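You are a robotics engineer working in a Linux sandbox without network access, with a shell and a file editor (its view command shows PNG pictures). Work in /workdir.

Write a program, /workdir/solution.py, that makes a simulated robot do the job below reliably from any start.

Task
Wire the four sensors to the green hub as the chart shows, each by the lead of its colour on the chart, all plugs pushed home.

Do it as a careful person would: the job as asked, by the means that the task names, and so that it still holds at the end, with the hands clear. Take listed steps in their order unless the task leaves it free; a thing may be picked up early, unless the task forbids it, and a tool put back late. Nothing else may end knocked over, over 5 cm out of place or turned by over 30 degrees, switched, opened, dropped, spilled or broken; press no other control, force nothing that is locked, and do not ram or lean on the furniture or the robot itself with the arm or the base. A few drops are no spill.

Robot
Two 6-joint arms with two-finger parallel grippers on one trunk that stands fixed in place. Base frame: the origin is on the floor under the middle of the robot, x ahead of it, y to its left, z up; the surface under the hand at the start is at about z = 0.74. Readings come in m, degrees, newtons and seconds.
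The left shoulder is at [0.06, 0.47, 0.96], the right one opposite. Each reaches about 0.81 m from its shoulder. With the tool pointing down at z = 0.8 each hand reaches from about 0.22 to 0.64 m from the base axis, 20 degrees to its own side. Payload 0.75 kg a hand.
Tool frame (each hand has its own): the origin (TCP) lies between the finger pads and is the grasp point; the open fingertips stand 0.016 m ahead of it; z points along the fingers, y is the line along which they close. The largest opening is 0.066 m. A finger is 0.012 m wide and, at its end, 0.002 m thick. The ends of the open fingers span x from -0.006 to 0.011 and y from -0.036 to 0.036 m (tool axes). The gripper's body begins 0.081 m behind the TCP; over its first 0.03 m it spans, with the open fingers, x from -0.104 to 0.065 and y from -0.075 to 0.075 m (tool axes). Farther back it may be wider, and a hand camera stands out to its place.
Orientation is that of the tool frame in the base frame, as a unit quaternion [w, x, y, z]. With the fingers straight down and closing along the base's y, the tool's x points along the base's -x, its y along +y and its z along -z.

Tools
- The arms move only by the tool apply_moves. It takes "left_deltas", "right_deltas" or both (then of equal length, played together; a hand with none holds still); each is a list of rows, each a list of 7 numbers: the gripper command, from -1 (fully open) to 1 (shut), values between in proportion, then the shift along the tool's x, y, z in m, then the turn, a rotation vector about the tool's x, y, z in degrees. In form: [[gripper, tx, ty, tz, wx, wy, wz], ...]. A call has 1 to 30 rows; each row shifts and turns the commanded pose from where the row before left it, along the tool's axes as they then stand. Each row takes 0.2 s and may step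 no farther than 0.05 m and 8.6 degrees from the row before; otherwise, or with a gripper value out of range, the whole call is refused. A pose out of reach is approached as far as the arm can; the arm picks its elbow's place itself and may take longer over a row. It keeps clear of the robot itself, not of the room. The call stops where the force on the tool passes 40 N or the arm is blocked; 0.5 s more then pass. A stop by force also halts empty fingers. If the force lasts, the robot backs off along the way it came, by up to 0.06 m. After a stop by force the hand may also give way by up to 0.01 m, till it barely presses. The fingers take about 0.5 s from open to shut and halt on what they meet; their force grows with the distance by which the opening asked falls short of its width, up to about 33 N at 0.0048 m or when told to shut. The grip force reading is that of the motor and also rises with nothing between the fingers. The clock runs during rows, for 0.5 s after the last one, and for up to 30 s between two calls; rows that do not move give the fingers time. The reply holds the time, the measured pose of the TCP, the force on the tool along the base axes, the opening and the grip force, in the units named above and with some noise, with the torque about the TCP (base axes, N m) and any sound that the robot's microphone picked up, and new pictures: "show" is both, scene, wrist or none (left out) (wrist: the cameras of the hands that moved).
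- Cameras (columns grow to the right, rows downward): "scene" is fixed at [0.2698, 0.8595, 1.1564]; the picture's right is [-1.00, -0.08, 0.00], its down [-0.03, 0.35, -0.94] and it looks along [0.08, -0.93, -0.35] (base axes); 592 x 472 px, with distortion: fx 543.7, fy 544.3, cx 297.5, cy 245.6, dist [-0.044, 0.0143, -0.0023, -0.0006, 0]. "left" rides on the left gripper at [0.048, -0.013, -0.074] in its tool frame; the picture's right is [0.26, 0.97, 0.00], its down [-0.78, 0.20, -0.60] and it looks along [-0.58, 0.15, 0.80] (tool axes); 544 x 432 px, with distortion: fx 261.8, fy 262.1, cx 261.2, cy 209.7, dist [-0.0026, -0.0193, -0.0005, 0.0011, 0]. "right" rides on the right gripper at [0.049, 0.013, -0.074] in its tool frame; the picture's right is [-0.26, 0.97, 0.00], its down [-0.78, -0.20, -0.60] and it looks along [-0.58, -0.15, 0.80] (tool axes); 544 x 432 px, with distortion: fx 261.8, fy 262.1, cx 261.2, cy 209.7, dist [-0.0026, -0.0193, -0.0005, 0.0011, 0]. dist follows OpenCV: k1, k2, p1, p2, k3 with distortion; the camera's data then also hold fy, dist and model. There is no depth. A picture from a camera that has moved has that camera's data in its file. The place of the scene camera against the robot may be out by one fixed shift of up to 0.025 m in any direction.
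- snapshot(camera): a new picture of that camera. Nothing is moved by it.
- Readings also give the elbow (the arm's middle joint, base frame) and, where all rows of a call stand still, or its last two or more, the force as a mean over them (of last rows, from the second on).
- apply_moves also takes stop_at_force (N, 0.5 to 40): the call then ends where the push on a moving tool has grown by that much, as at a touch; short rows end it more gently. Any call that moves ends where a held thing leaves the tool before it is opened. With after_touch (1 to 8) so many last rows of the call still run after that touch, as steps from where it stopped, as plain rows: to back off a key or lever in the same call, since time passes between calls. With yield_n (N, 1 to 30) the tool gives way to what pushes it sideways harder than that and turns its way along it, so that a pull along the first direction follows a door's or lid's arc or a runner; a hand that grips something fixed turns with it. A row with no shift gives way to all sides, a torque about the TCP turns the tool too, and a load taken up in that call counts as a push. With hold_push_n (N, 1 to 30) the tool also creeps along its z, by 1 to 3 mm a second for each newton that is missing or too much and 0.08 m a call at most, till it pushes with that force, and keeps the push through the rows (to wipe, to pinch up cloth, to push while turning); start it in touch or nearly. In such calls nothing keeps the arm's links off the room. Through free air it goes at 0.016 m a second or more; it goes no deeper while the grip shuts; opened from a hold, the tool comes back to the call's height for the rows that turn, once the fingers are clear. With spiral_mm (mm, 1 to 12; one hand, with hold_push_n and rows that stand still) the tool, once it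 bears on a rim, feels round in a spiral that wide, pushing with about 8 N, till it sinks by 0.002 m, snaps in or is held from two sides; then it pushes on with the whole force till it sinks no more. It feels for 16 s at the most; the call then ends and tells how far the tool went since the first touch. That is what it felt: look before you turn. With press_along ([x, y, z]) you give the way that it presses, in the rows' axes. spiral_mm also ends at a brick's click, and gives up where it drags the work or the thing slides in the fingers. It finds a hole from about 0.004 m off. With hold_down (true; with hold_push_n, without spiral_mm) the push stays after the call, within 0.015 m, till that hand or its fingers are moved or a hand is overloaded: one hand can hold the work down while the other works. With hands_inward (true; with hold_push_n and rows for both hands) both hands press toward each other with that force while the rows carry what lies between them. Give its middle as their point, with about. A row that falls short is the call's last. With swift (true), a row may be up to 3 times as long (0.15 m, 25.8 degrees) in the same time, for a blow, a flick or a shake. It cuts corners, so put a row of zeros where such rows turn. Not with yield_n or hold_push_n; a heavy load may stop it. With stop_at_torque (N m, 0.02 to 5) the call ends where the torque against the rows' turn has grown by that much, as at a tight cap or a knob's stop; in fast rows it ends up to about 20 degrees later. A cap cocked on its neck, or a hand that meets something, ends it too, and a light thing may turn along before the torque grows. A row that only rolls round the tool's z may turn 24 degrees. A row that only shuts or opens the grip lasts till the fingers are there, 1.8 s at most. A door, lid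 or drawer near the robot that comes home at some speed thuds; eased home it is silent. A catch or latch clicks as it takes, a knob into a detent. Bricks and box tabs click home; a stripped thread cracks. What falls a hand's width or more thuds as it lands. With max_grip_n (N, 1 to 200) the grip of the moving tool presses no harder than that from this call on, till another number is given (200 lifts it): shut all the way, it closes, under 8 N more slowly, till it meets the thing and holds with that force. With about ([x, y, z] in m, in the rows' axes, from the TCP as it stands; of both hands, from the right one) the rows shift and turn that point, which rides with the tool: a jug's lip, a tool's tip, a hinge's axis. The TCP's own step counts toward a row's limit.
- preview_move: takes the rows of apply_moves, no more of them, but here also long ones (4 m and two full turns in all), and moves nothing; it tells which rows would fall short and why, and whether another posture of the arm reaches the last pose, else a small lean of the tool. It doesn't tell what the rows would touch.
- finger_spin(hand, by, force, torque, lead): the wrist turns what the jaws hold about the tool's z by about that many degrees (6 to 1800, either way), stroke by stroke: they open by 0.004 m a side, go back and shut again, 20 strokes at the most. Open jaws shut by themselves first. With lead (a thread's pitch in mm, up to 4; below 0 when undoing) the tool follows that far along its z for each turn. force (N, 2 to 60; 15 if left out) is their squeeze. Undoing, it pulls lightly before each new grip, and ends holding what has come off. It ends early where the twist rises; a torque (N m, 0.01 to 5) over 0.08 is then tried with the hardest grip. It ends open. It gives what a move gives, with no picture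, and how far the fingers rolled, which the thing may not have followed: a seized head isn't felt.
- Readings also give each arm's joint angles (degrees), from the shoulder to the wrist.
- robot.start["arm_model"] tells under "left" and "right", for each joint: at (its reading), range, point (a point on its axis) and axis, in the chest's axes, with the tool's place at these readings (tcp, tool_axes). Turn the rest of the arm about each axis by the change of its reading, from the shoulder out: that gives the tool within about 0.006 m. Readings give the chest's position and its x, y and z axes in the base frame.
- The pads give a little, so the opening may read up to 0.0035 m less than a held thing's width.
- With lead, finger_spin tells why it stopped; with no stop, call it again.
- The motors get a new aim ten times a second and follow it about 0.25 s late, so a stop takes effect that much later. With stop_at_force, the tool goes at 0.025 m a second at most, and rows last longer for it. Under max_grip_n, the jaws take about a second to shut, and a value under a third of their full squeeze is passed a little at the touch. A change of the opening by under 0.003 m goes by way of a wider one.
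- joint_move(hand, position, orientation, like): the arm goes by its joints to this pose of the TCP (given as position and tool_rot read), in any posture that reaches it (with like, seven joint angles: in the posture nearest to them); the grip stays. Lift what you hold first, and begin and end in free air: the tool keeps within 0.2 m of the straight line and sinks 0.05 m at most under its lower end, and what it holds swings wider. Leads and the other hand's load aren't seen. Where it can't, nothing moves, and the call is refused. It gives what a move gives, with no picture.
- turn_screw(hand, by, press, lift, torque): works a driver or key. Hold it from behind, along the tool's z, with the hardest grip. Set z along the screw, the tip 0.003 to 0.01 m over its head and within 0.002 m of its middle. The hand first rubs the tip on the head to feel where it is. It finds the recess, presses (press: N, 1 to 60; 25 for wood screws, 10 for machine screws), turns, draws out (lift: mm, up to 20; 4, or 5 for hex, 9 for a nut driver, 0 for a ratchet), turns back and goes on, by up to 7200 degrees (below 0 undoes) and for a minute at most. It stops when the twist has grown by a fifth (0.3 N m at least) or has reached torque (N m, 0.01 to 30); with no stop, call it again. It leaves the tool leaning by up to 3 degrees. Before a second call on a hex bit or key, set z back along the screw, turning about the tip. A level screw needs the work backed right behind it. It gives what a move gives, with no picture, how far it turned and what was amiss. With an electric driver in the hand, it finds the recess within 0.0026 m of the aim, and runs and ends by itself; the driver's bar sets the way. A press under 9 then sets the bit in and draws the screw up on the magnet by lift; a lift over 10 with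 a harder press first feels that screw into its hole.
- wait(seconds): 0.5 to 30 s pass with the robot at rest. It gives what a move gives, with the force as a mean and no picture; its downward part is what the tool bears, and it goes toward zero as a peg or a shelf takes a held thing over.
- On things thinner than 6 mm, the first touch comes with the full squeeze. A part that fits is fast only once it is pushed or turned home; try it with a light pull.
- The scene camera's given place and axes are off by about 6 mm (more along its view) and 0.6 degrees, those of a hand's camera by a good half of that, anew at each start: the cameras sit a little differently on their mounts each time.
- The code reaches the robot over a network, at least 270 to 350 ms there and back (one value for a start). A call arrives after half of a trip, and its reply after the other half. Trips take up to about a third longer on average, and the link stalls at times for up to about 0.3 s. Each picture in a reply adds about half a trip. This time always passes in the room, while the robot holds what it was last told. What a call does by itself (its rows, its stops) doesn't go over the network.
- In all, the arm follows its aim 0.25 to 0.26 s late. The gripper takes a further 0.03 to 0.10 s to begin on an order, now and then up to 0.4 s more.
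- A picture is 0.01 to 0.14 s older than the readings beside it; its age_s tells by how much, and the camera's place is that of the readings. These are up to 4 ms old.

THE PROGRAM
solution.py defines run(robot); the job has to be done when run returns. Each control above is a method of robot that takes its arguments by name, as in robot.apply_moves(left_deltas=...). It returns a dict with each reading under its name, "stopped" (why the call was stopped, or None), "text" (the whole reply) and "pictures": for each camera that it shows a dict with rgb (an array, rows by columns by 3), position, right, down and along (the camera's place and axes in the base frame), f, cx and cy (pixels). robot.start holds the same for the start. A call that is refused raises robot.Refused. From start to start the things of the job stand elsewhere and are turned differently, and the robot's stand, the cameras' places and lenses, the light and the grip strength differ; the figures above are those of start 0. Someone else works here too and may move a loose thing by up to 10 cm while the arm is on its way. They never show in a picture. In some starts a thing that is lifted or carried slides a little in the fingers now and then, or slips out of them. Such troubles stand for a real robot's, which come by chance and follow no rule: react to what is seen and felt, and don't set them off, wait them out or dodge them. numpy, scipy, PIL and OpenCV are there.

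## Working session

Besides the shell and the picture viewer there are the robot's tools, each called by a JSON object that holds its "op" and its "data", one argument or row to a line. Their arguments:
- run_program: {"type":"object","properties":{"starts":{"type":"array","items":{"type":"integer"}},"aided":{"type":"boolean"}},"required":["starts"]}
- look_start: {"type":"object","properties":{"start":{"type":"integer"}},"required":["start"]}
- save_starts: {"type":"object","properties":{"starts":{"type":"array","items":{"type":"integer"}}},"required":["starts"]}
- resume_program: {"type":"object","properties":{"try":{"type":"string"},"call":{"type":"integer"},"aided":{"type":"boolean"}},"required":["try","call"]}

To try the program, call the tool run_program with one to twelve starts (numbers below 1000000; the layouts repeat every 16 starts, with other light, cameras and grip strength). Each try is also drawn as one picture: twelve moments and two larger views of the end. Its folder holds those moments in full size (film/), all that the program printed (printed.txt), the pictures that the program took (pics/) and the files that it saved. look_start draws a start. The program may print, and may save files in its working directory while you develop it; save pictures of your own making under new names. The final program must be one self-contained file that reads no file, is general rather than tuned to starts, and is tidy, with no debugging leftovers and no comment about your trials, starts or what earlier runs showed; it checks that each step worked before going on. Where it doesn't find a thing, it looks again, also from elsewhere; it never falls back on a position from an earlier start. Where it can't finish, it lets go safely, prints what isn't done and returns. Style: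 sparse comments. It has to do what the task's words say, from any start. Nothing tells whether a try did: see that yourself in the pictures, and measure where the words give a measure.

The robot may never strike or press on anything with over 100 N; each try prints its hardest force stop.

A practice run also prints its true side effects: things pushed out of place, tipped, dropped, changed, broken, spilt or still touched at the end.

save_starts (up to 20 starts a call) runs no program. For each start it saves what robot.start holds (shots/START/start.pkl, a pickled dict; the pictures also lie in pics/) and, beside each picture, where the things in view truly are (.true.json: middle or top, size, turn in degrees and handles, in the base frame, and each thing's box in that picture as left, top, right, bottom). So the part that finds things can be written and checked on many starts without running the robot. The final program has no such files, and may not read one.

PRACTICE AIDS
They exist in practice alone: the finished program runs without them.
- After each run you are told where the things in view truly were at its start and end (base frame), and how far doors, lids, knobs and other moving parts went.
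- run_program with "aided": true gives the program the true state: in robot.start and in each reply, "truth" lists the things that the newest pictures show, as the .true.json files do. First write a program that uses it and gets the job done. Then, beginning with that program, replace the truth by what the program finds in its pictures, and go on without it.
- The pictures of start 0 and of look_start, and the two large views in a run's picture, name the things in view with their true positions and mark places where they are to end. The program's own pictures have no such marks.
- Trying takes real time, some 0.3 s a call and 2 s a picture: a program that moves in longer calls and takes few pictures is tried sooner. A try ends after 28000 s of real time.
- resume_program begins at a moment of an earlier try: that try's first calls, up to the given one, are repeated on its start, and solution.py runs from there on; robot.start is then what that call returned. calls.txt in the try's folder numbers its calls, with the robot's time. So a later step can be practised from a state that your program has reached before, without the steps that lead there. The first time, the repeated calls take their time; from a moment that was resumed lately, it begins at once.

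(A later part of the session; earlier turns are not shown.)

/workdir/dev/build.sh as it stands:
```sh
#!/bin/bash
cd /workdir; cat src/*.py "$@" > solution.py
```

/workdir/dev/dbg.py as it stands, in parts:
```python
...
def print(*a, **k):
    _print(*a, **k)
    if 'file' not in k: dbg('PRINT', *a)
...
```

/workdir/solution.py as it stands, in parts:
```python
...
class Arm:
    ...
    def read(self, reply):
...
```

```bash
cd /workdir && cat src/35_hand.py src/38_grip.py src/39_bench.py
```

```text
class Trouble(Exception):
    """A step that did not work."""


class Hand(Arm):
    """An arm that knows where its tool truly is on the bench, from what its camera has seen of the rail."""

    # Unknowns: joint zeros, camera mount (shift, turn), base on the bench (x, y, z, yaw).
    SPREAD = np.r_[0.01, 0.006, 0.008, 0.04, 0.04, 0.05, [0.0007] * 3, [0.004] * 3, 0.02, 0.02, 0.004, 0.04]
    SCATTER = np.r_[[0.001] * 3, [0.005] * 3]
    # A joint trails its command by BIAS + SLACK (degrees) while it turns up, by BIAS - SLACK while it turns down.
    BIAS = np.array([0, -0.6, 0.05, -0.2, -0.2, 0])
    SLACK = np.array([0.15, 1.2, 0.45, 0.35, 0.25, 0.4])
    STIFFNESS = np.array([150, 300, 380, 50, 100, 30])

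    def __init__(self, robot, side, bench):
        super().__init__(robot, side)
        self.lens, self.gauged = self.mount, False
        self.sights, self.held = [], None
        self.bias, self.way = self.BIAS.copy(), np.zeros(6)
        self.rebase(inv(bench))
        self.gauge(View(robot.start['pictures'][side]))

    def gauge(self, view):
        lens = fit_mount(view, self.mount, self.width)
        if lens is not None:
            self.lens, self.gauged = lens, True
            self.adopt(self.errors)

    def rebase(self, base):
        self.base0 = base
        self.adopt(np.zeros(len(self.SPREAD)))

    def find_rail(self, view):
        """Places the base by a first close picture, in which one hub port is easily taken for the next."""
        def matches(base):
            fit = fit_rail(view, base @ view.T, 36, True)
            return len(fit[2]) if fit else 0

        view.T = self.chain(self.q)[0] @ self.eye
        guesses = (self.base0, inv(rail_guess([view])))
        self.rebase(max((shifted(base, y=y) for base in guesses for y in (0, -0.042, 0.042)), key=matches))

    def adopt(self, x):
        self.errors = x
        self.zeros = np.degrees(x[:6])
        self.eye = self.lens @ step(x[6:12])
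        self.base = step(np.r_[x[12:15], 0, 0, x[15]]) @ self.base0
        self.local = np.eye(4)

    def true_chain(self, q):
        T, axes, points = self.chain(q + self.zeros)
        B = self.local @ self.base
        return B @ T, axes @ B[:3, :3].T, apply(B, points)

    def tool(self):
        return self.true_chain(self.q)[0]

    def learn(self, q, T, info):
        weight = np.linalg.inv(np.linalg.inv(info + np.eye(6)) + np.diag(self.SCATTER ** 2))
        self.sights = self.sights[:12] + self.sights[12:][-15:] + [(q, inv(T), np.linalg.cholesky(weight).T)]

        def misfit(x):
            self.adopt(x)
            D = np.array([Ti @ self.base @ self.chain(q + self.zeros)[0] @ self.eye for q, Ti, _ in self.sights])
            d = np.c_[D[:, :3, 3], rotvec(D[:, :3, :3])]
            return np.r_[np.concatenate([s[2] @ e for s, e in zip(self.sights, d)]), x / self.SPREAD]

        self.adopt(least_squares(misfit, self.errors, x_scale=self.SPREAD, loss='soft_l1', f_scale=2, max_nfev=6).x)

    def see(self):
        """The newest picture of this hand, placed on the bench by the rail where it shows."""
        if self.side not in (self.reply.get('pictures') or {}):
            self.drive(show='wrist')
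        view = View(self.reply['pictures'][self.side])
        if not self.gauged and self.width > 0.06:
            self.gauge(view)
        q = self.solve(view.T @ inv(self.mount), self.q)
        if q is not None and np.abs(q - self.q).max() < 1:
            self.q = q
        free = finger_free(view, self.lens, self.width)
        view.clear = free.copy()
        if not self.sights:
            self.find_rail(view)
        view.T = self.tool() @ self.eye
        if self.held is not None:
            hide_plug(view, self.tool() @ self.held)
        rough = len(self.sights) < 2
        fit = fit_rail(view, view.T, 36 if rough else 12, rough)
        view.anchored = fit is not None and len(fit[2]) >= (28 if not rough else 100 if self.sights else 170)
        if view.anchored and len(fit[2]) < 60:
            view.anchored = np.abs(view.project(EDGE_P[fit[2]], fit[0]) - view.project(EDGE_P[fit[2]])).mean() < 4
        if view.anchored:
            T, info, view.edges = fit
            self.local = np.eye(4)
            self.learn(self.q, T, info)
            guess = self.tool() @ self.eye
            view.T = guess @ step(np.linalg.solve(info + np.diag(1 / self.SCATTER ** 2), info @ gap(guess, T)))
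            self.local = view.T @ inv(guess)
        view.clear = free
        return view

    def joints(self, T, q=None):
        """Joint angles for the tool pose T, sought from q or from the usual posture; None if out of reach."""
        if q is None:
            waist = -self.sign * heading(T[:3, 3] - apply(self.base, self.points[0]))
            q = np.array([waist, 30, 90, 0, 45, waist + self.sign * self.angles(T)[0]])
        q = self.solve(T, np.clip(q, self.low, self.high), self.true_chain)
        return None if q is None or self.room(q) < 0 else q

    def angles(self, T):
        """Yaw, pitch and roll of a tool pose, with the yaw in the range through which the wrist turns."""
        yaw, roll, pitch = Rot.from_matrix(T[:3, :3] @ DOWN).as_euler('ZXY', degrees=True)
        return np.array([wrap(yaw + 45 * self.sign) - 45 * self.sign, -pitch, -roll])

    def room(self, q):
        """Degrees left before a joint's end or a stretched elbow or wrist."""
        return min((q - self.low).min() - 3, (self.high - q).min() - 3, q[2] - 20, q[4] - 5)

    def route(self, poses):
        """Joint angles along the way through the poses: a straight one where the arm can follow it."""
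        q, path = self.q, []
        for A, B in zip((self.tool(), *poses), poses):
            shift, swing = B[:3, 3] - A[:3, 3], self.angles(B) - self.angles(A)
            n = int(max(np.linalg.norm(shift) / 0.02, np.abs(swing).max() / 6)) + 1
            for t in np.arange(1, n + 1) / n:
                found = self.joints(pose(A[:3, 3] + t * shift, *(self.angles(A) + t * swing)), q)
                if found is not None:
                    path.append(q := found)
        if found is None:
            path.append(self.joints(poses[-1]))
        if path[-1] is None:
            raise Trouble(f'the {self.side} hand cannot reach {poses[-1][:3, 3].round(3)}')
        return path

    def go(self, *poses, free=True, **options):
        """Moves the tool through the poses, commanding each joint as far ahead as it trails."""
        q0, orders = self.q, []
        for q in self.route(poses):
            self.way = np.where(np.abs(q - q0) > 0.03, np.sign(q - q0), self.way)
            orders += [p + self.bias + self.way * self.SLACK for p in ((q,) if orders else (q0, q))]
            q0 = q
        if not self.drive(orders, **options):
            raise Trouble(f'the {self.side} hand was stopped: {self.reply["stopped"]}')
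        if free:
            gain = 1.0 if len(orders) > 5 else 0.6
            self.bias = np.clip(self.bias + gain * (q0 - self.q), self.BIAS - 1.2, self.BIAS + 1.2)

    def brace(self, T):
        """Takes up each joint's slack for a slow move toward T."""
        q = self.solve(T, self.q, self.true_chain)
        if q is not None:
            self.way = np.where(np.abs(q - self.q) > 0.2, np.sign(q - self.q), self.way)

    def press(self, T, force, point, **options):
        """Commands the pose T and, beyond it, as much as the soft joints need to exert force at point."""
        q = self.solve(T, self.q, self.true_chain)
        if q is None:
            raise Trouble(f'the {self.side} hand cannot reach {T[:3, 3].round(3)}')
        _, axes, points = self.true_chain(q)
        torque = np.cross(axes, point - points) @ force
        goal = q + self.bias + self.way * self.SLACK + np.degrees(torque / self.STIFFNESS)
        return self.drive([np.clip(goal, self.low + 0.5, self.high - 0.5)], ease=False, **options)

    def ahead(self, x, y, z, yaw=0, pitch=0, roll=0):
        """A pose at x and z on the bench and at y from the robot's middle toward this hand's side."""
        return pose([x, apply(self.base, [0.42, self.sign * y, TABLE_Z])[1], z], self.sign * yaw, pitch, self.sign * roll)

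    def travel(self, T, **options):
        """Goes to T over the plugs and in front of the rail."""
        ends = []
        for P in (self.tool(), T):
            up = shifted(P, z=max(TRAVEL_Z - P[2, 3], 0))
            ends.append([up, shifted(up, x=min(TRAVEL_X - P[0, 3], 0))])
        self.go(*ends[0], *ends[1][::-1], T, **options)

    def park(self):
        self.travel(self.base @ pose([0.3, self.sign * 0.37, 0.98]), hold=0, ease=False, free=False)

    def grasp(self, opening, hold=4, **options):
        self.opening = opening
        self.drive(hold=hold, **options)

    def spans(self, widths):
        return widths[0] < self.width < widths[1]

    def let_go(self, opening=0.03):
        self.grasp(opening)
        self.held = None
        self.go(self.tool() @ frame(p=[0, 0, -0.03]), free=False, hold=0, ease=False)

# ---------------------------------------------------------------- ways to hold a plug

HOME_X = 0.010
ROLLS = (0, 10, -10, 18, -18, 26, -26)
PITCHES = (18, 10, 26, 2)
# Finger sections (z, least x, most x, thickness) and corners of the gripper's body, in the tool frame.
FINGER = np.array([(-0.08, -0.022, 0.015, 0.042), (-0.036, -0.018, 0.021, 0.042), (-0.03, -0.0163, 0.018, 0.02),
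                   (-0.005, -0.008, 0.0133, 0.0093), (0.016, -0.001, 0.0093, 0.002)])
FINGER_POINTS = np.array([(a + t * (b - a), s * y, z) for z in np.arange(0.016, -0.08, -0.0065)
                          for a, b, y in [[np.interp(z, FINGER[:, 0], FINGER[:, i]) for i in (1, 2, 3)]]
                          for t in (0, 0.5, 1) for s in (0, 0.5, 1)])
GRIPPER_BODY = np.array([(x, s * y, -0.081) for x, y in ((0.065, 0.04), (0.03, 0.075), (-0.03, 0.075), (-0.104, 0.03))
                         for s in (-1, 0, 1)])
ROBOT_BOX = (-1, 0.17, -1, 1, 0, 0.88)


def gripper(T, opening, tips=False):
    """Points on the gripper at T, or on its fingertips alone."""
    P = np.vstack([finger_points(FINGER_POINTS, s, opening) for s in (-1, 1)] + [GRIPPER_BODY])
    return apply(T, P[P[:, 2] > -0.005] if tips else P)


def box_distance(P, boxes):
    boxes = np.array(boxes)
    d = np.maximum(boxes[:, ::2] - P[:, None], P[:, None] - boxes[:, 1::2])
    return (np.linalg.norm(np.maximum(d, 0), axis=2) + np.minimum(d.max(2), 0)).min()


def clearance(T, opening, seated):
    """Least distance from the gripper at T to the rail and to the plugs seated at the given y."""
    plugs = [box for y in seated for box in ((-0.048, 0, y - 0.008, y + 0.008, 0.034, 0.051),
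                                             (-0.066, 0, y - 0.003, y + 0.003, 0.037, 0.046))]
    return box_distance(gripper(T, opening), RAIL_BOXES + plugs)


class Grip:
    """A way to take a plug or a cable off the table, with the lowest fingertip corner just above it."""

    def __init__(self, pitch, roll, along=0.0, opening=0.028, radius=RADIUS):
        self.pitch, self.roll, self.along, self.opening = pitch, roll, along, opening
        p, r = np.radians([pitch, roll])
        tips = 0.11 * radius + 0.0051 * abs(np.sin(p)) * np.cos(r) + radius * abs(np.sin(r))
        self.depth = (radius - tips) / (np.cos(p) * np.cos(r))
        self.held = frame(turn(EY, pitch) @ DOWN, [0.0042, 0, 0.016 - self.depth]) @ frame(p=[-along, 0, 0])

    def tool(self, thing):
        return thing @ frame(turn(EX, -self.roll)) @ inv(self.held)


def socket_pose(y, x, roll=0.0):
    """Frame of a plug in line with the socket at y, with its tip at x."""
    return frame(turn(EX, -roll), [x - TIP, y, SOCKET_Z])


def shifted(T, x=0.0, y=0.0, z=0.0):
    return frame(p=[x, y, z]) @ T


def above(T, height):
    """The tool pose T drawn back along the fingers till it is that much higher."""
    return T @ frame(p=[0, 0, height / T[2, 2]])


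def level(plug):
    return plug_frame([plug[0, 3], plug[1, 3], RADIUS], [plug[0, 0], plug[1, 0], 0])



# ---------------------------------------------------------------- what lies on the bench

class Plug:
    """A loose plug; a hidden one stands for the place where its cable goes out of sight."""

    def __init__(self, colour, T, score, view, hidden=False):
        self.colour, self.T, self.view, self.hidden, self.fails = colour, T, view, hidden, 0
        self.range = np.linalg.norm(T[:3, 3] - view.T[:3, 3])
        self.trust = score - self.range

    def hangs(self):
        return self.hidden and self.T[0, 3] < TABLE_EDGE + 0.025

    def distance(self, other):
        return np.linalg.norm(self.T[:2, 3] - other.T[:2, 3])


class Bench:
    """What the cameras have shown of the loose plugs and of the cables round them."""

    CELL, CORNER, SHAPE = 0.002, np.array([-0.30, -0.46]), (143, 460)
    STRIDE, BENDS = 0.004, np.radians([0, -3, 3, -8, 8, -15, 15])

    def __init__(self, rail):
        self.rail, self.seated, self.loose = rail, {}, {colour: [] for colour in LEADS}
        rows, cols = np.indices(self.SHAPE)
        self.cells = np.dstack([self.CORNER[0] + rows * self.CELL, self.CORNER[1] + cols * self.CELL,
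                                np.full(self.SHAPE, 0.003)])
        self.maps = {colour: np.zeros(self.SHAPE, np.float32) for colour in LEADS}

    def anchors(self, colour):
        return [y for y, lead in self.seated.items() if lead == colour]

    def missing(self, colour):
        return 2 - len(self.anchors(colour))

    def tether(self, colour, p):
        """How far a point is from where the cable leaves the lead's seated plug; 0 if neither end is seated."""
        return max((np.hypot(p[0] + 0.05, p[1] - y) for y in self.anchors(colour)), default=0)

    def plugs(self):
        return [p for colour in LEADS for p in self.loose[colour][:self.missing(colour)]]

    def lost(self):
        return [colour for colour in LEADS if self.missing(colour) and not self.loose[colour]]

    def note(self, view, colours=LEADS):
        """Takes in a picture: the plugs in it, and the absence of those that it should show."""
        for y in self.seated:
            hide_plug(view, socket_pose(y, HOME_X))

        def plain(P, reach):
            depth = apply(inv(view.T), P)[..., 2]
            on_table = (P[..., 0] > TABLE_EDGE - 0.008) & (apply(self.rail, P)[..., 0] > ROBOT_BOX[1] + 0.015)
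            return on_table & (depth > 0.04) & (depth < reach) & (sample(view.clear, view.project(P), 0) > 0)

        def allowed(P):
            return (P[:, 0] < -0.008) & (np.abs(P[:, 1]) < 0.5) & plain(P, 0.4)

        for colour in filter(self.missing, colours):
            found = [Plug(colour, T, score, view) for score, T in find_plugs(view, colour, allowed) if score > 1.35]
            kept = []
            for old in (p for p in self.loose[colour] if not (p.hidden and found)):
                shown = plain(apply(old.T, np.outer([0, -0.03, 0.03], EX)), 0.28)
                twin = min((p for p in found if old.distance(p) < 0.016), key=old.distance, default=None)
                if twin is None and shown[0] and not old.hidden:
                    T, share = fit_plug(view, colour, old.T, LYING, spans=(8, 5, 3, 2))
                    if share > 0.55 and all(np.linalg.norm(T[:3, 3] - p.T[:3, 3]) > 0.016 for p in found):
                        found.append(twin := Plug(colour, T, 0.8 + share, view))
                if twin:
                    twin.fails = old.fails
                    if old.trust > twin.trust and twin.range > 0.22:
                        twin.T, twin.trust = old.T, old.trust
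                    continue
                old.trust -= 0.45 * (shown.all() and not old.hidden)
                if old.trust > 0.7:
                    kept.append(old)
            self.loose[colour] = sorted(found + kept, key=lambda p: -p.trust)[:self.missing(colour) + 1]
        shown = plain(self.cells, 0.25)
        uv = view.project(self.cells[shown])
        for colour in LEADS:
            self.maps[colour][shown] = sample(view.lead(colour), uv)

    def forget(self, plug):
        self.loose[plug.colour] = [p for p in self.loose[plug.colour] if p.distance(plug) > 0.01]

    def stir(self, colour):
        """Drops all that is known of a lead that is being moved."""
        self.loose[colour] = []
        self.maps[colour][:] = 0

    def paint(self, P, colours=LEADS):
        """How far the table at each of these points is covered by leads of these colours."""
        uv = (P[..., 1::-1] - self.CORNER[::-1]) / self.CELL
        return np.max([sample(self.maps[colour], uv) for colour in colours], 0)

    def crowding(self, P, but=None):
        """Least distance from these points to the surface of another loose plug."""
        gaps = [1.0]
        for other in self.plugs():
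            if other is not but:
                Q = apply(inv(other.T), P)
                gaps.append(np.hypot(Q[:, 0] - np.clip(Q[:, 0], -0.012, 0.026), np.hypot(Q[:, 1], Q[:, 2])).min() - RADIUS)
        return min(gaps)

    def follow(self, colour, starts, length):
        """The likeliest run of a cable on from any of the starts, as rows of x, y and heading in radians."""
        paths = np.array(starts)[:, None]
        scores, best = np.zeros(len(paths)), (0, paths[0])
        for _ in range(int(length / self.STRIDE)):
            a = paths[:, -1, 2:] + self.BENDS
            way = np.dstack([np.cos(a), np.sin(a)])
            P, aside = paths[:, -1:, :2] + self.STRIDE * way, way[..., ::-1] * [1, -1]
            core, flanks = (self.paint(np.array([P + d * aside, P - d * aside]), [colour]) for d in (0.001, 0.01))
            gain = core.mean(0) - 0.9 * flanks.max(0) - 0.3 * (1 - self.paint(P)) - 0.05 - 9 * self.BENDS ** 2
            scores, ends = (scores[:, None] + gain).ravel(), np.dstack([P, a]).reshape(-1, 3)
            order = np.argsort(-scores)
            keep = order[np.sort(np.unique(np.round(ends[order] / [0.002, 0.002, 0.1]), axis=0, return_index=True)[1])[:300]]
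            paths, scores = np.concatenate([paths[keep // len(self.BENDS)], ends[keep, None]], 1), scores[keep]
            best = max(best, (scores[0], paths[0]), key=lambda b: b[0])
            if scores[0] < best[0] - 4:
                break
        return best[1]

    def trace(self, plug):
        """Places where the cable behind a plug shows: the length to there and a frame with x toward the plug."""
        back = np.radians(heading(-plug.T[:, 0]))
        starts = [(*apply(level(plug.T), (-0.018, y, 0))[:2], back + a) for y in np.arange(-4, 5, 2) / 1000 for a in (0, -0.2, 0.2)]
        path, places = self.follow(plug.colour, starts, 0.19), []
        for i in range(3, len(path) - 2, 3):
            T = plug_frame([*path[i, :2], CABLE], np.r_[path[i - 2, :2] - path[i + 2, :2], 0])
            if self.paint(path[i - 2:i + 3], [plug.colour]).mean() > 0.5:
                places.append((0.018 + i * self.STRIDE, T))
        return places

    def hidden_end(self, colour, dice):
        """A plug's frame at an end of some piece of a cable, where a plug may be hidden or hang; or None."""
        spots, ends = self.cells[self.maps[colour] > 0.7][:, :2], []
        body = np.stack(np.meshgrid(np.linspace(-0.012, 0.012, 9), np.linspace(-0.006, 0.006, 5), 0), -1).reshape(-1, 3)
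        for _ in range(5 if len(spots) else 0):
            starts = [(*p, a) for p in dice.choice(spots, 40) for a in np.radians(np.arange(0, 360, 15))]
            path = self.follow(colour, [self.follow(colour, starts, 0.3)[-1] + (0, 0, np.pi)], 0.4)[:, :2]
            for run in (path, path[::-1]) if len(path) > 12 else ():
                T = plug_frame([*run[-2], RADIUS], np.r_[run[-1] - run[-6], 0])
                covered = max(self.paint(apply(T, body + x * EX)).mean() for x in np.linspace(-0.015, 0.025, 9))
                likely = max(covered, T[0, 3] < TABLE_EDGE + 0.015) + 3 * min(self.tether(colour, T[:3, 3]), 0.18)
                ends.append((likely + 0.3 * dice.random(), T))
            spots = spots[np.linalg.norm(spots[:, None] - path, axis=2).min(1) > 0.012]
            if len(spots) < 20:
                break
        return max(ends, key=lambda end: end[0], default=(0, None))[1]
```

```bash
cd /workdir && cat src/40_plan.py
```

```text
# ---------------------------------------------------------------- choosing the next move

@dataclass
class Move:
    """'connect' puts the plug into the socket at y; 'relay' and 'tug' bring it to where it can be taken for that."""
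    kind: str
    plug: Plug
    y: float
    hand: Hand = None
    grip: Grip = None


class Planner:
    """Weighs grips, sockets and resting places; every choice comes as a tuple with its cost first."""

    NONE = (np.inf, None)

    def __init__(self, hands, bench):
        self.hands, self.bench = hands, bench
        self.misses, self.tries = Counter(), {colour: Counter() for colour in LEADS}
        self.dice, self.last = np.random.default_rng(0), None

    def whim(self, plug):
        """A random cost that grows with the troubles a lead has given, so that other ways get tried."""
        return self.dice.random() * (plug.fails + 0.3 * sum(self.tries[plug.colour].values()))

    def strain(self, hand, poses, opening, socket=None):
        """Cost of some poses of the gripper by how near they come to obstacles and to the arm's limits."""
        seated = [y for y in self.bench.seated if y != socket]
        free = min(min(clearance(T, opening, seated), box_distance(gripper(inv(hand.base) @ T, opening), [ROBOT_BOX]))
                   for T in poses)
        if free < 0.002:
            return np.inf
        q, room, elbow = None, 90, 90
        for T in poses:
            q = hand.joints(T, q)
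            if q is None:
                return np.inf
            room, elbow = min(room, hand.room(q)), min(elbow, q[2])
        return max(0.008 - free, 0) * 300 + max(6 - room, 0) / 3 + (socket is not None) * max(65 - elbow, 0) / 4

    def finger_room(self, thing, grip, plug):
        """Cost of a grip on a plug or its cable by what lies where the fingers have to go, or between them."""
        xs = grip.along + np.linspace(-0.008, 0.008, 5)
        ys = np.linspace(thing[2, 3] + 0.004, grip.opening / 2 + 0.003, 3)
        beside, between = (apply(thing, list(product(xs, across, [0]))) for across in (np.r_[ys, -ys], (-0.002, 0.002)))
        tips = gripper(grip.tool(thing), grip.opening, tips=True)
        return (max(0.003 - self.bench.crowding(tips, plug), 0) * 800
                + 12 * self.bench.paint(beside).mean() + 8 * self.bench.paint(between, others(plug.colour)).mean())

    def best_grip(self, hand, plug, pitch, kind):
        best, lying = self.NONE, level(plug.T)
        alongs = [a for a in (0, 0.004, -0.004, 0.008) if kind == 'relay' or a <= pitch / 2000]
        for roll in ROLLS:
            cost = abs(roll) / 10 + self.whim(plug)
            if Grip(pitch, roll).depth < (0.0023 if kind == 'relay' else 0.0035) or cost > best[0]:
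                continue
            grips = [Grip(pitch, roll, along, opening) for along in alongs for opening in (0.028, 0.024, 0.02)]
            for extra, grip in cheapest((self.finger_room(lying, g, plug) + abs(g.along) * 100
                                         + (0.028 - g.opening) * (80 - 4 * abs(roll)), g) for g in grips)[:3]:
                if cost + extra < best[0]:
                    T = grip.tool(lying)
                    best = least(best, (cost + extra + self.strain(hand, [T, shifted(T, z=0.05)], grip.opening), grip))
        return best

    def best_roll(self, hand, y, held):
        """The roll of the hand round a plug that it pushes into the socket at y."""
        best = self.NONE
        for roll in ROLLS:
            if abs(roll) / 14 < best[0]:
                poses = [socket_pose(y, x, roll) @ inv(held) for x in (HOME_X + 0.002, -0.045)]
                best = least(best, (abs(roll) / 14 + self.strain(hand, poses, 0.024, y), roll))
        return best

    def seats(self, y):
        """The hands and pitches with which a plug can be pushed into the socket at y."""
        ways = cheapest((self.best_roll(hand, y, Grip(pitch, 0).held)[0] + abs(pitch - 16) / 20
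                         + self.misses[y, hand, pitch], hand, pitch) for hand in self.hands for pitch in PITCHES)
        return [(cost - ways[0][0], hand, pitch) for cost, hand, pitch in ways]

    def best_spot(self, hand, plug, held, y, seats):
        """Where to lay a plug down so that it can be taken from there to the socket at y."""
        area = [(a, b, 0) for a in np.linspace(-0.02, 0.035, 12) for b in np.linspace(-0.018, 0.018, 9)]
        spots = []
        for x in np.arange(-0.10, -0.22, -0.025):
            for side in np.arange(-0.15, 0.151, 0.025):
                p = hand.ahead(x, side, RADIUS)[:3, 3]
                if apply(inv(hand.base), p)[0] < 0.29 or self.bench.tether(plug.colour, p) > 0.3:
                    continue
                for yaw in (0, 25, -25, 50, -50):
                    P = apply(T := frame(turn(EZ, yaw), p), area)
                    spots.append((12 * self.bench.paint(P).mean() + 150 * max(0.015 - self.bench.crowding(P, plug), 0)
                                  + abs(yaw) / 80 + 3 * abs(p[1] - y) + 8 * abs(x + 0.14), T))
        best = self.NONE
        for cost, T in cheapest(spots):
            if cost < best[0] and (cost := cost + self.strain(hand, [T @ inv(held)], 0.03)) < best[0]:
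                taking = [self.strain(taker, [Grip(pitch, 0).tool(T)], 0.028) + seat for seat, taker, pitch in seats]
                best = least(best, (cost + min(taking, default=0), T))
        return best

    def best_pull(self, plug, length, at):
        """The shifts for a grip on a cable, that length behind the plug, that bring the plug into the open."""
        p, bench, base = plug.T[:3, 3], self.bench, inv(self.hands[0].base)
        back, stiff = unit((at - p) * [1, 1, 0]), ramp(length, 0.12, 0.04)
        area = np.stack(np.meshgrid(*[np.linspace(-0.02, 0.02, 9)] * 2, 0), -1).reshape(-1, 3)
        limit = max(bench.tether(plug.colour, at) + 0.02, 0 if plug.hidden else 0.31 - length)
        best = self.NONE
        for reach, angle in product((0.04, 0.07, 0.1, 0.13), range(-80, 81, 20)):
            pull = reach * turn(EZ, angle) @ back
            end, there = at + pull, p + stiff * pull + (1 - stiff) * (pull @ back) * back
            if not TABLE_EDGE + 0.03 < end[0] < -0.045 or bench.tether(plug.colour, end) > limit:
                continue
            x, y, _ = apply(base, there)
            cost = (40 * max(there[0] + 0.11, 0) + 40 * max(0.3 - x, 0) + 15 * max(abs(y) - 0.12, 0)
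                    + 6 * bench.paint(there + area, others(plug.colour)).mean() + 40 * max(0.055 - np.linalg.norm(there - p), 0)
                    + 60 * max(0.02 - bench.crowding(np.array([end, there]), plug), 0) + 4 * reach + abs(angle) / 150)
            best = least(best, (cost + 0.3 * self.whim(plug), [pull + 0.018 * EZ, pull]))
        return best

    def haul(self, plug, at):
        """The shifts that draw a hanging end up over the table's edge and lay the cable down to one side."""
        y, radius = self.bench.anchors(plug.colour)[0], self.bench.tether(plug.colour, at)
        side = -np.sign(y + 0.3 * self.whim(plug) * self.dice.normal())
        end = np.array([-0.05 - 0.35 * radius, y + 0.8 * side * radius, CABLE])
        return 0, [np.array([-0.07, y, SOCKET_Z + 0.75 * radius]) - at, end + 0.03 * EZ - at, end - at]

    def best_tug(self, plug, hands):
        """A hand, its pose on the cable behind a plug, and the pull."""
        ways = []
        for length, place in self.bench.trace(plug):
            hangs = plug.hangs() and self.bench.anchors(plug.colour)
            cost, pull = self.haul(plug, place[:3, 3]) if hangs else self.best_pull(plug, length, place[:3, 3])
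            arches = sum(ramp(np.hypot(place[0, 3] + 0.05, place[1, 3] - y), 0.08, 0.03) for y in self.bench.seated)
            cost += 12 * length + 2 * arches + self.whim(plug)
            for pitch, flip in product((10, 24, -8), (0, 180)) if cost < np.inf else ():
                grip, thing = Grip(pitch, 0, opening=0.024, radius=CABLE), place @ frame(turn(EZ, flip))
                ways.append((cost + abs(pitch - 10) / 25 + self.finger_room(thing, grip, plug), grip.tool(thing), pull))
        best = (np.inf, None, None, None)
        for (cost, T, pull), hand in product(cheapest(ways), hands):
            cost += 0.4 * np.linalg.norm(gap(hand.tool(), T)[3:])
            if cost < best[0]:
                poses = [shifted(T, *d) for d in (0 * EZ, 0.05 * EZ, pull[0] / 2, *pull)]
                best = least(best, (cost + self.strain(hand, poses, 0.024), hand, T, pull))
        return best

    def best_move(self, plug, y, active, barring):
        """The cheapest next move for one plug on its way to the socket at y; barring is an added cost of connecting it."""
        seats, tries = self.seats(y), self.tries[plug.colour]
        ways = [('connect', cost + barring, hand, pitch) for cost, hand, pitch in seats]
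        ways += product(['relay'], [3.5], self.hands, (10, 26, 2, -12))
        moves = [(7 + 1.5 * tries['tug'], Move('tug', plug, y))]
        for kind, extra, hand, pitch in () if plug.hidden else ways:
            extra += 2.5 * plug.fails + 1.5 * tries[kind] + 0.3 * (hand is not active)
            cost, grip = self.best_grip(hand, plug, pitch, kind)
            moves.append((cost + extra, Move(kind, plug, y, hand, grip)))
        for cost, move in cheapest(moves) if seats else ():
            if move.kind == 'tug':
                move.hand = self.best_tug(plug, self.hands)[1]
            if move.hand and (move.kind != 'relay' or self.best_spot(move.hand, plug, move.grip.held, y, seats)[0] < np.inf):
                return cost, move
        return self.NONE

    def twists(self, plug, goes_left):
        """Whether this choice throws a loop into the lead: of two plugs side by side, the left one belongs left."""
        return any(p.colour == plug.colour and 0 < plug.distance(p) < 0.12 and plug.T[:3, 0] @ p.T[:3, 0] > 0.3
                   and (apply(inv(p.T), plug.T[:3, 3])[1] > 0) != goes_left for p in self.bench.plugs())

    def next_move(self, wanted, active):
        """Each lead is first made fast by a short move; the hub is filled last, as its cables bar the way to the table."""
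        best, plugs = self.NONE, self.bench.plugs()
        for plug in plugs:
            x, side = plug.T[:2, 3]
            sockets = [y for y in wanted if wanted[y] == plug.colour and y not in self.bench.seated]
            for y in sockets:
                hub = y in PORTS.values()
                barring = 5 * sum(ramp(abs(p.T[1, 3] - y), 0.09, 0.05) * ramp(p.T[0, 3], -0.11, -0.08)
                                  for p in plugs if p.colour != plug.colour)
                rank = 0.5 * sum(self.tries[plug.colour].values()) - 3 * (self.last == (plug.colour, y))
                if len(sockets) == 2:
                    nearest = min(p.T[0, 3] for p in plugs if p.colour == plug.colour)
                    rank += (25 * (nearest - TABLE_EDGE) - 15 * (x - nearest) + 8 * abs(side - y) + 2 * hub
                             + 5 * self.twists(plug, y == max(sockets)))
                else:
                    rank += 8 - 15 * max(x + 0.12, 0)
                if rank < best[0]:
                    cost, move = self.best_move(plug, y, active, barring * (x > -0.1))
                    if move and move.kind == 'connect':
                        rank += barring + 8 * (hub and len(sockets) == 1)
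                    best = least(best, (rank + (min(cost, 7) if move else np.inf), move))
        return best[1]


def cheapest(choices):
    return sorted((c for c in choices if c[0] < np.inf), key=lambda c: c[0])


def least(*choices):
    return min(choices, key=lambda c: c[0])
```

```bash
cd /workdir && cat src/45_job.py
```

```text
# ---------------------------------------------------------------- the job

# Places to look from: x, y and z as in Hand.ahead, then yaw, pitch and roll.
SURVEY = ((-0.15, 0.06, 0.18, 0, 25, 0), (-0.09, 0.10, 0.10, 0, 22, 20), (-0.14, 0.06, 0.11, 25, 5, 0),
          (-0.13, 0.16, 0.11, -70, 15, 0), (-0.16, 0.32, 0.14, -85, 0, 0))
# Yaw, pitch and roll of the hand for a steep look at a seated plug.
CLOSE_LOOKS = ((-60, 15, 0), (0, 8, 18), (-35, 12, 8))
PLUG_WIDTHS, CABLE_WIDTHS = (0.011, 0.0158), (0.0004, 0.005)


class Job:
    def __init__(self, robot):
        self.robot = robot
        rail = rail_guess([View(pic) for pic in robot.start['pictures'].values()])
        self.hands = [Hand(robot, side, rail) for side in ('left', 'right')]
        self.bench, self.chart = Bench(rail), Chart()
        self.planner = Planner(self.hands, self.bench)
        self.wanted, self.active, self.checked = None, None, set()
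        self.searches, self.reseats = Counter(), Counter()

    # Looking

    def other(self):
        return self.hands[self.active is self.hands[0]]

    def use(self, hand):
        if self.active is not hand:
            self.hands[hand is self.hands[0]].park()
            self.active = hand

    def look(self, hand, T):
        hand.travel(T, show='wrist')
        view = hand.see()
        self.bench.note(view)
        if not self.wanted:
            self.chart.note(view)
        return view

    def survey(self, hand, seek=None, stray=False):
        """Looks the table over, or only till a plug of the colour sought shows; with stray, from new places."""
        self.use(hand)
        hand.opening = OPEN
        for place in SURVEY:
            T = hand.ahead(*(place + stray * self.planner.dice.uniform(-1, 1, 6) * [0.04, 0.06, 0.01, 35, 12, 10]))
            if not (seek and self.bench.loose[seek]) and self.planner.strain(hand, [T], OPEN) < np.inf:
                self.look(hand, T)

    def search(self, colour):
        """Looks for a lead's loose plug, with each hand in turn, and then where its cable goes out of sight."""
        before = self.searches[colour]
        self.searches[colour] += 1
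        self.survey(self.other() if before else self.active, colour, stray=before > 1)
        end = self.bench.hidden_end(colour, self.planner.dice) if before and not self.bench.loose[colour] else None
        if end is None:
            return
        for hand, yaw in product((self.active, self.other()), self.planner.dice.permutation([0, 45, -45, 90, -90])):
            T = pose([min(end[0, 3], -0.04), end[1, 3], 0.1], yaw, 5)
            if self.planner.strain(hand, [T], OPEN) < np.inf:
                self.use(hand)
                view = self.look(hand, T)
                self.bench.loose[colour] = self.bench.loose[colour] or [Plug(colour, end, 1.2, view, hidden=True)]
                return

    def read_chart(self):
        for side, pitch in ((0.04, 50), (0.15, 50), (-0.06, 42), (0.1, 34)):
            for hand in (self.active, self.other()):
                self.wanted = self.chart.wiring()
                T = pose([-0.13, side * hand.sign, 0.23], 0, pitch)
                if not self.wanted and hand.joints(T) is not None:
                    self.use(hand)
                    self.look(hand, T)
        self.wanted = self.chart.wiring()

    def find_again(self, plug, view):
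        """The plug as the newest picture shows it."""
        fresh = [p for p in self.bench.loose[plug.colour] if p.view is view and p.distance(plug) < 0.03
                 and p.T[:3, 0] @ plug.T[:3, 0] > 0.7]
        if not fresh:
            self.bench.forget(plug)
            raise Trouble(f'the {plug.colour} plug is no longer where it was seen')
        return min(fresh, key=plug.distance)

    def refit(self, hand, view, colour, loose=False):
        """Measures where the plug sits in the fingers."""
        spread = (0.003, 0.001, 0.002, 1e-4, 0.1, 0.015) if loose else (0.002, 0.0007, 0.0008, 1e-4, 0.06, 0.012)
        T0 = hand.tool() @ hand.held
        fits = [fit_plug(view, colour, T0, s, held=True) for s in (spread, (0.002, 0.0007, 0.0004, 1e-4, 0.008, 0.012))]
        if max(share for _, share in fits) < 0.8:
            fits += [fit_plug(view, colour, T0 @ step([x, 0, 0, 0, a, 0]), spread, held=True)
                     for x in (-0.008, -0.004, 0, 0.004, 0.008) for a in (-0.25, 0, 0.25)]
        merits = [share - 0.015 * max(np.degrees(abs(gap(T0, T)[4])) - 3, 0) for T, share in fits]
        merits[0] += 0.03
        T, share = fits[np.argmax(merits)]
        if share < 0.6 or not hand.spans(PLUG_WIDTHS):
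            raise Trouble(f'the {colour} plug does not sit well in the fingers')
        hand.held = inv(hand.tool()) @ T

    # Handling

    def dive(self, hand, T):
        """Goes down to just above T with the fingers shut, so that no arched cable gets between them."""
        hand.grasp(0.002, hold=2)
        hand.go(shifted(T, z=0.06), above(T, 0.03), above(T, 0.021))
        hand.grasp(0.028, show='wrist')
        return hand.see()

    @staticmethod
    def land(hand, T, opening):
        hand.opening = opening
        hand.go(above(T, 0.011))
        hand.go(T, free=False)

    def pick(self, move):
        hand, colour = move.hand, move.plug.colour
        hand.opening = 0.04
        move.plug.fails += 1
        move.plug = self.find_again(move.plug, self.look(hand, shifted(move.grip.tool(level(move.plug.T)), z=0.065)))
        grip = self.planner.best_grip(hand, move.plug, move.grip.pitch, move.kind)[1]
        if grip is None:
            raise Trouble(f'the {colour} plug cannot be gripped where it lies now')
        T = grip.tool(level(move.plug.T))
        view = self.dive(hand, T)
        for _ in range(3):
            self.bench.note(view, [colour])
            move.plug = self.find_again(move.plug, view)
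            T, before = grip.tool(level(move.plug.T)), T
            if np.linalg.norm(T[:3, 3] - before[:3, 3]) < 0.006:
                break
            hand.go(above(T, 0.021), show='wrist')
            view = hand.see()
        self.land(hand, T, grip.opening)
        hand.grasp(0)
        if not hand.spans(PLUG_WIDTHS):
            raise Trouble(f'the fingers did not close on the {colour} plug alone')
        along = (inv(hand.tool() @ grip.held) @ move.plug.T)[0, 3]
        hand.held = grip.held @ frame(p=[along, 0, 0])
        hand.go(shifted(hand.tool(), z=0.015), shifted(T, x=min(-0.055 - T[0, 3], 0), z=0.05), show='wrist')
        view = hand.see()
        if overlaid(view, colour, hand.tool() @ hand.held) > 0.06:
            move.plug.fails += 2
            hand.go(shifted(T, z=0.015))
            hand.go(T, free=False)
            hand.let_go()
            raise Trouble(f'a cable lies across the {colour} plug')
        self.bench.stir(colour)
        self.refit(hand, view, colour, loose=True)

    def lay(self, move):
        """Puts the held plug down where it can be taken up again."""
        hand = move.hand
        spot = self.planner.best_spot(hand, move.plug, hand.held, move.y, self.planner.seats(move.y))[1]
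        if spot is None:
            spot = level(hand.tool() @ hand.held)
            spot[0, 3] = min(spot[0, 3], -0.11)
        T = spot @ inv(hand.held)
        T = shifted(T, z=max(0.001 - gripper(T, hand.width)[:, 2].min(), 0.0005))
        hand.travel(shifted(T, z=0.015))
        hand.go(T, free=False)
        hand.let_go()

    def relay(self, move):
        self.pick(move)
        self.lay(move)
        self.step_back(move.hand)

    def tug(self, move):
        """Draws a plug out by its cable from under other things or from where no hand can take it."""
        hand, plug = move.hand, move.plug
        hand.opening = 0.04
        self.look(hand, shifted(self.tug_pose(hand, plug)[0], z=0.075))
        plug = min(self.bench.loose[plug.colour], key=plug.distance, default=plug)
        T, pull = self.tug_pose(hand, plug)
        self.bench.note(self.dive(hand, T), [])
        between = np.array([(x, y, 0.016) for x in (-0.004, 0.004, 0.012) for y in (-0.002, 0, 0.002)])
        shown, aside = max((self.bench.paint(apply(T, between + y * EY), [plug.colour]).mean() - abs(y), y)
                           for y in np.arange(-8, 9) / 1000)
        if shown < 0.3:
            raise Trouble(f'the {plug.colour} cable is not where it was seen')
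        T = T @ frame(p=[0, aside, 0])
        self.land(hand, T, 0.024)
        hand.grasp(0.001)
        if not hand.spans(CABLE_WIDTHS):
            raise Trouble(f'the fingers did not close on the {plug.colour} cable alone')
        hand.go(shifted(T, z=0.012), free=False, show='wrist')
        if pinched(hand.see(), hand.tool()) != [plug.colour]:
            raise Trouble(f'the fingers do not hold the {plug.colour} cable alone')
        self.bench.stir(plug.colour)
        hand.go(*(shifted(T, *(d + 0.002 * EZ)) for d in pull), free=False)
        hand.let_go(0.02)
        self.step_back(hand)

    def tug_pose(self, hand, plug):
        _, _, T, pull = self.planner.best_tug(plug, [hand])
        if T is None:
            raise Trouble(f'the {plug.colour} cable cannot be gripped')
        return T, pull

    def step_back(self, hand):
        hand.opening = 0.05
        self.look(hand, shifted(hand.tool(), z=max(0.09 - hand.tool()[2, 3], 0)))

    def connect(self, move):
        hand, colour, y = move.hand, move.plug.colour, move.y
        self.pick(move)
        self.planner.misses[y, hand, move.grip.pitch] += 1
        roll = self.planner.best_roll(hand, y, hand.held)[1]
        if roll is None:
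            raise Trouble(f'the {colour} plug cannot reach its socket as it is held')

        def aim(x):
            return socket_pose(y, x, roll) @ inv(hand.held)

        hand.travel(aim(-0.044), show='wrist')
        for _ in range(3):
            self.refit(hand, hand.see(), colour, loose=True)
            hand.go(aim(-0.033))
            hand.go(aim(-0.024), show='wrist')
            self.refit(hand, hand.see(), colour)
            if clearance(aim(HOME_X), hand.width, self.bench.seated) < 0.001:
                raise Trouble(f'the {colour} plug has slid too far in the fingers')
            if self.push(hand, colour, y, aim(-0.024), (-0.021, -0.018, -0.015, -0.012, -0.009, -0.0065, -0.004, -0.002)):
                self.bench.seated[y] = colour
                hand.let_go(0.024)
                return self.check(y)
            if not hand.spans(PLUG_WIDTHS):
                raise Trouble(f'the {colour} plug has slipped out of the fingers')
            hand.go(aim(-0.044), show='wrist')
        raise Trouble(f'the {colour} plug does not go into its socket')

    def push(self, hand, colour, y, T, stations=()):
        """Steers the pin to the socket and presses harder step by step till it snaps in. False if it doesn't."""
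        socket, trim = np.array([0, y, SOCKET_Z]), np.zeros(3)

        def tip():
            return apply(hand.tool() @ hand.held, TIP * EX) - socket

        def advance(x, force, **options):
            p = socket + x * EX + trim - T[:3, :3] @ apply(hand.held, TIP * EX)
            return hand.press(frame(T[:3, :3], p), force * EX, socket, **options)

        hand.brace(shifted(hand.tool(), x=0.02))
        for x in stations:
            looking = x in (-0.015, -0.004)
            if not advance(x, 0, hold=int(looking), show='wrist' if looking else 'none'):
                return False
            if looking:
                self.refit(hand, hand.see(), colour)
            trim -= 0.5 * (tip() - x * EX)
        if stations and np.hypot(*tip()[1:]) > 0.002:
            return False
        force, hand.heard = 1.0, ''
        while 'snap' not in hand.heard:
            depth = tip()[0]
            trim[1:] -= 0.3 * tip()[1:] * (depth > 0.004)
            if force > 24 or (force > 8 and depth < 0.0025):
                return False
            if not advance(min(depth + 0.004, HOME_X + 0.001), force, hold=0) and 'snap' not in hand.heard:
                return False
            force += np.clip((37 - np.linalg.norm(hand.force)) / 2.5, 1, 3.5)
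        hand.press(hand.tool(), 2 * EX, socket, hold=0)
        return True

    # Checking

    def inspect(self, y, view):
        """How far the plug in the socket at y stands out from home; None if the picture shows none there."""
        fits = [fit_plug(view, self.wanted[y], socket_pose(y, HOME_X - out), (0.003, 0.0005, 0.0005, 1e-4, 0.02, 0.02))
                for out in (0, 0.005, 0.01)]
        T, share = max(fits, key=lambda f: f[1])
        return HOME_X - TIP - T[0, 3] if share > 0.45 else None

    def check(self, y):
        """Looks at the plug in the socket at y, from up to three places, and pushes it home if it stands out."""
        out = None
        for yaw, pitch, roll in CLOSE_LOOKS:
            poses = {hand: pose([-0.035, y, 0.09], hand.sign * yaw, pitch, hand.sign * roll) for hand in self.hands}
            cost, hand = least(*((self.planner.strain(h, [T], 0.06) + 2 * (h is not self.active), h) for h, T in poses.items()))
            if out is None and cost < np.inf:
                self.use(hand)
                hand.opening = 0.06
                hand.travel(poses[hand], show='wrist')
                view = hand.see()
                out = self.inspect(y, view) if view.anchored else None
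        if out is None:
            del self.bench.seated[y]
            raise Trouble(f'the {self.wanted[y]} plug is not in its socket')
        if out > min(0.0005 + 0.0007 * self.reseats[y], 0.002):
            self.reseat(y, out)
        else:
            self.checked.add(y)

    def reseat(self, y, out):
        self.reseats[y] += 1
        seats = self.planner.seats(y)
        if not seats:
            raise Trouble(f'the {self.wanted[y]} plug stands out of its socket and cannot be gripped')
        _, hand, pitch = seats[0]
        self.planner.misses[y, hand, pitch] += 1
        held, plug = Grip(pitch, 0).held, socket_pose(y, HOME_X - out)
        T = socket_pose(y, HOME_X - out, self.planner.best_roll(hand, y, held)[1]) @ inv(held)
        self.use(hand)
        hand.opening = 0.026
        hand.travel(T @ frame(p=[0, 0, -0.035]), show='wrist')
        hand.see()
        for back in (0.018, 0.008, 0):
            hand.go(T @ frame(p=[0, 0, -back]), free=back > 0)
        hand.grasp(0)
        hand.held = inv(hand.tool()) @ plug
        try:
            self.push(hand, self.wanted[y], y, hand.tool())
        finally:
            hand.let_go(0.024)

    # The whole

    def recover(self, move):
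        """Gets the working hand empty and clear of the bench."""
        hand = self.active
        if move and hand.held is not None and hand.width > 0.008:
            with self.guard():
                if apply(hand.tool() @ hand.held, TIP * EX)[0] > -0.01 and hand.tool()[2, 3] > 0.035:
                    hand.go(shifted(hand.tool(), x=-0.03), free=False)
                self.lay(move)
        with self.guard():
            if hand.held is not None or hand.tool()[2, 3] < 0.03:
                hand.let_go()
        with self.guard():
            self.step_back(hand)

    @contextmanager
    def guard(self, then=lambda: None):
        try:
            yield
        except (Trouble, self.robot.Refused) as trouble:
            print(trouble)
            then()

    def carry_out(self, move):
        colour, self.checked = move.plug.colour, set()
        self.planner.tries[colour][move.kind] += 1
        self.planner.last = colour, move.y
        self.use(move.hand)
        getattr(self, move.kind)(move)
        self.searches[colour] = 0
        if move.kind == 'connect':
            self.planner.tries[colour].clear()

    def wire(self):
        for _ in range(100):
            move = self.planner.next_move(self.wanted, self.active)
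            lost = [colour for colour in self.bench.lost() if self.searches[colour] < (2 if move else 10)]
            unchecked = set(self.bench.seated) - self.checked
            with self.guard(lambda: self.recover(move)):
                if lost:
                    self.search(lost[0])
                elif move:
                    self.carry_out(move)
                elif self.bench.plugs():
                    self.bench.stir(self.bench.plugs()[0].colour)
                elif unchecked:
                    self.check(max(unchecked, key=lambda y: y * self.active.sign))
                else:
                    return

    def run(self):
        for hand in self.hands:
            if self.active:
                hand.rebase(self.active.base)
            with self.guard():
                self.survey(hand)
        self.bench.rail = inv(self.active.base)
        with self.guard():
            self.read_chart()
        if self.wanted:
            self.wire()
        for hand in sorted(self.hands, key=lambda h: h is not self.active):
            with self.guard():
                hand.park()
        self.report()

    def report(self):
        if not self.wanted:
            return print('Not done: the chart could not be read, so nothing was wired.')
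        names = {**{y: f'hub port {n}' for n, y in PORTS.items()}, **{y: f'the {c} sensor' for c, y in SENSORS.items()}}
        for y, colour in self.wanted.items():
            if y not in self.bench.seated:
                print(f'Not done: the {colour} lead is not plugged into {names[y]}.')
            elif y not in self.checked:
                print(f'Not done: the {colour} plug in {names[y]} was not seen to be home.')
        if len(self.checked) == len(self.wanted):
            print('All eight plugs are home.')


def run(robot):
    Job(robot).run()
```

```bash
cd /workdir && dev/build.sh dev/dbg.py && python -c "
import ast,sys
ast.parse(open('solution.py').read()); print('ok')" && python -m pyflakes solution.py 2>/dev/null | head; cat dev/sum.sh dev/seg.sh dev/ed.py dev/half.py
```

```text
ok
#!/bin/bash
grep -E "PLAN|SEARCH|HIDDEN|PRINT|!!|END|reseat|Error" /workdir/runs/$1/dbg.txt | grep -v "snap None" | sed -E 's/\[ *([0-9]+) +[0-9]+s\] */\1 /; s/PLAN //; s/PRINT the /  # /; s/ plug is no longer where it was seen/ GONE/; s/the fingers did not close on//' | cut -c1-${2:-90}
#!/bin/bash
# seg.sh RUN from to [pattern to drop]
awk -v a=$2 -v b=$3 '{s=$0; sub(/^\[ */,"",s); n=s+0; if (n>=a && n<=b) print}' /workdir/runs/$1/dbg.txt | grep -vE "${4:-plugs}" | sed -E 's/\[ *([0-9]+) +[0-9]+s\] */\1 /; s/  +/ /g; s/\[ /[/g' | cut -c1-${5:-150}
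def sub(p,*pairs):
    s=open(p).read()
    for a,b in zip(pairs[::2],pairs[1::2]):
        assert s.count(a)==1,(p,a,s.count(a)); s=s.replace(a,b)
    open(p,'w').write(s)
def cut(p,a,b,new):
    s=open(p).read(); i=s.index(a); j=s.index(b,i) if b else len(s); open(p,'w').write(s[:i]+new+s[j:])

# ---- fault injection: the first push into each of these sockets stops half way
_HALF = {0.255, -0.155, 0.021, -0.063, -0.021}
_push = Job.push
def _half(self, hand, colour, y, T, stations=()):
    if y not in _HALF or not stations: return _push(self, hand, colour, y, T, stations)
    _HALF.discard(y); press = hand.press
    class Stop(Exception): pass
    def p(T, F, pt, **k):
        r = press(T, F, pt, **k)
        if (apply(hand.tool() @ hand.held, TIP*EX) - pt)[0] > 0.0035: raise Stop
        return r
    hand.press = p
    try: return _push(self, hand, colour, y, T, stations)
    except Stop:
        press(hand.tool(), 0 * EX, np.array([0, y, SOCKET_Z]), hold=0); dbg('PRINT (half)'); return True
    finally: del hand.press
Job.push = _half
```

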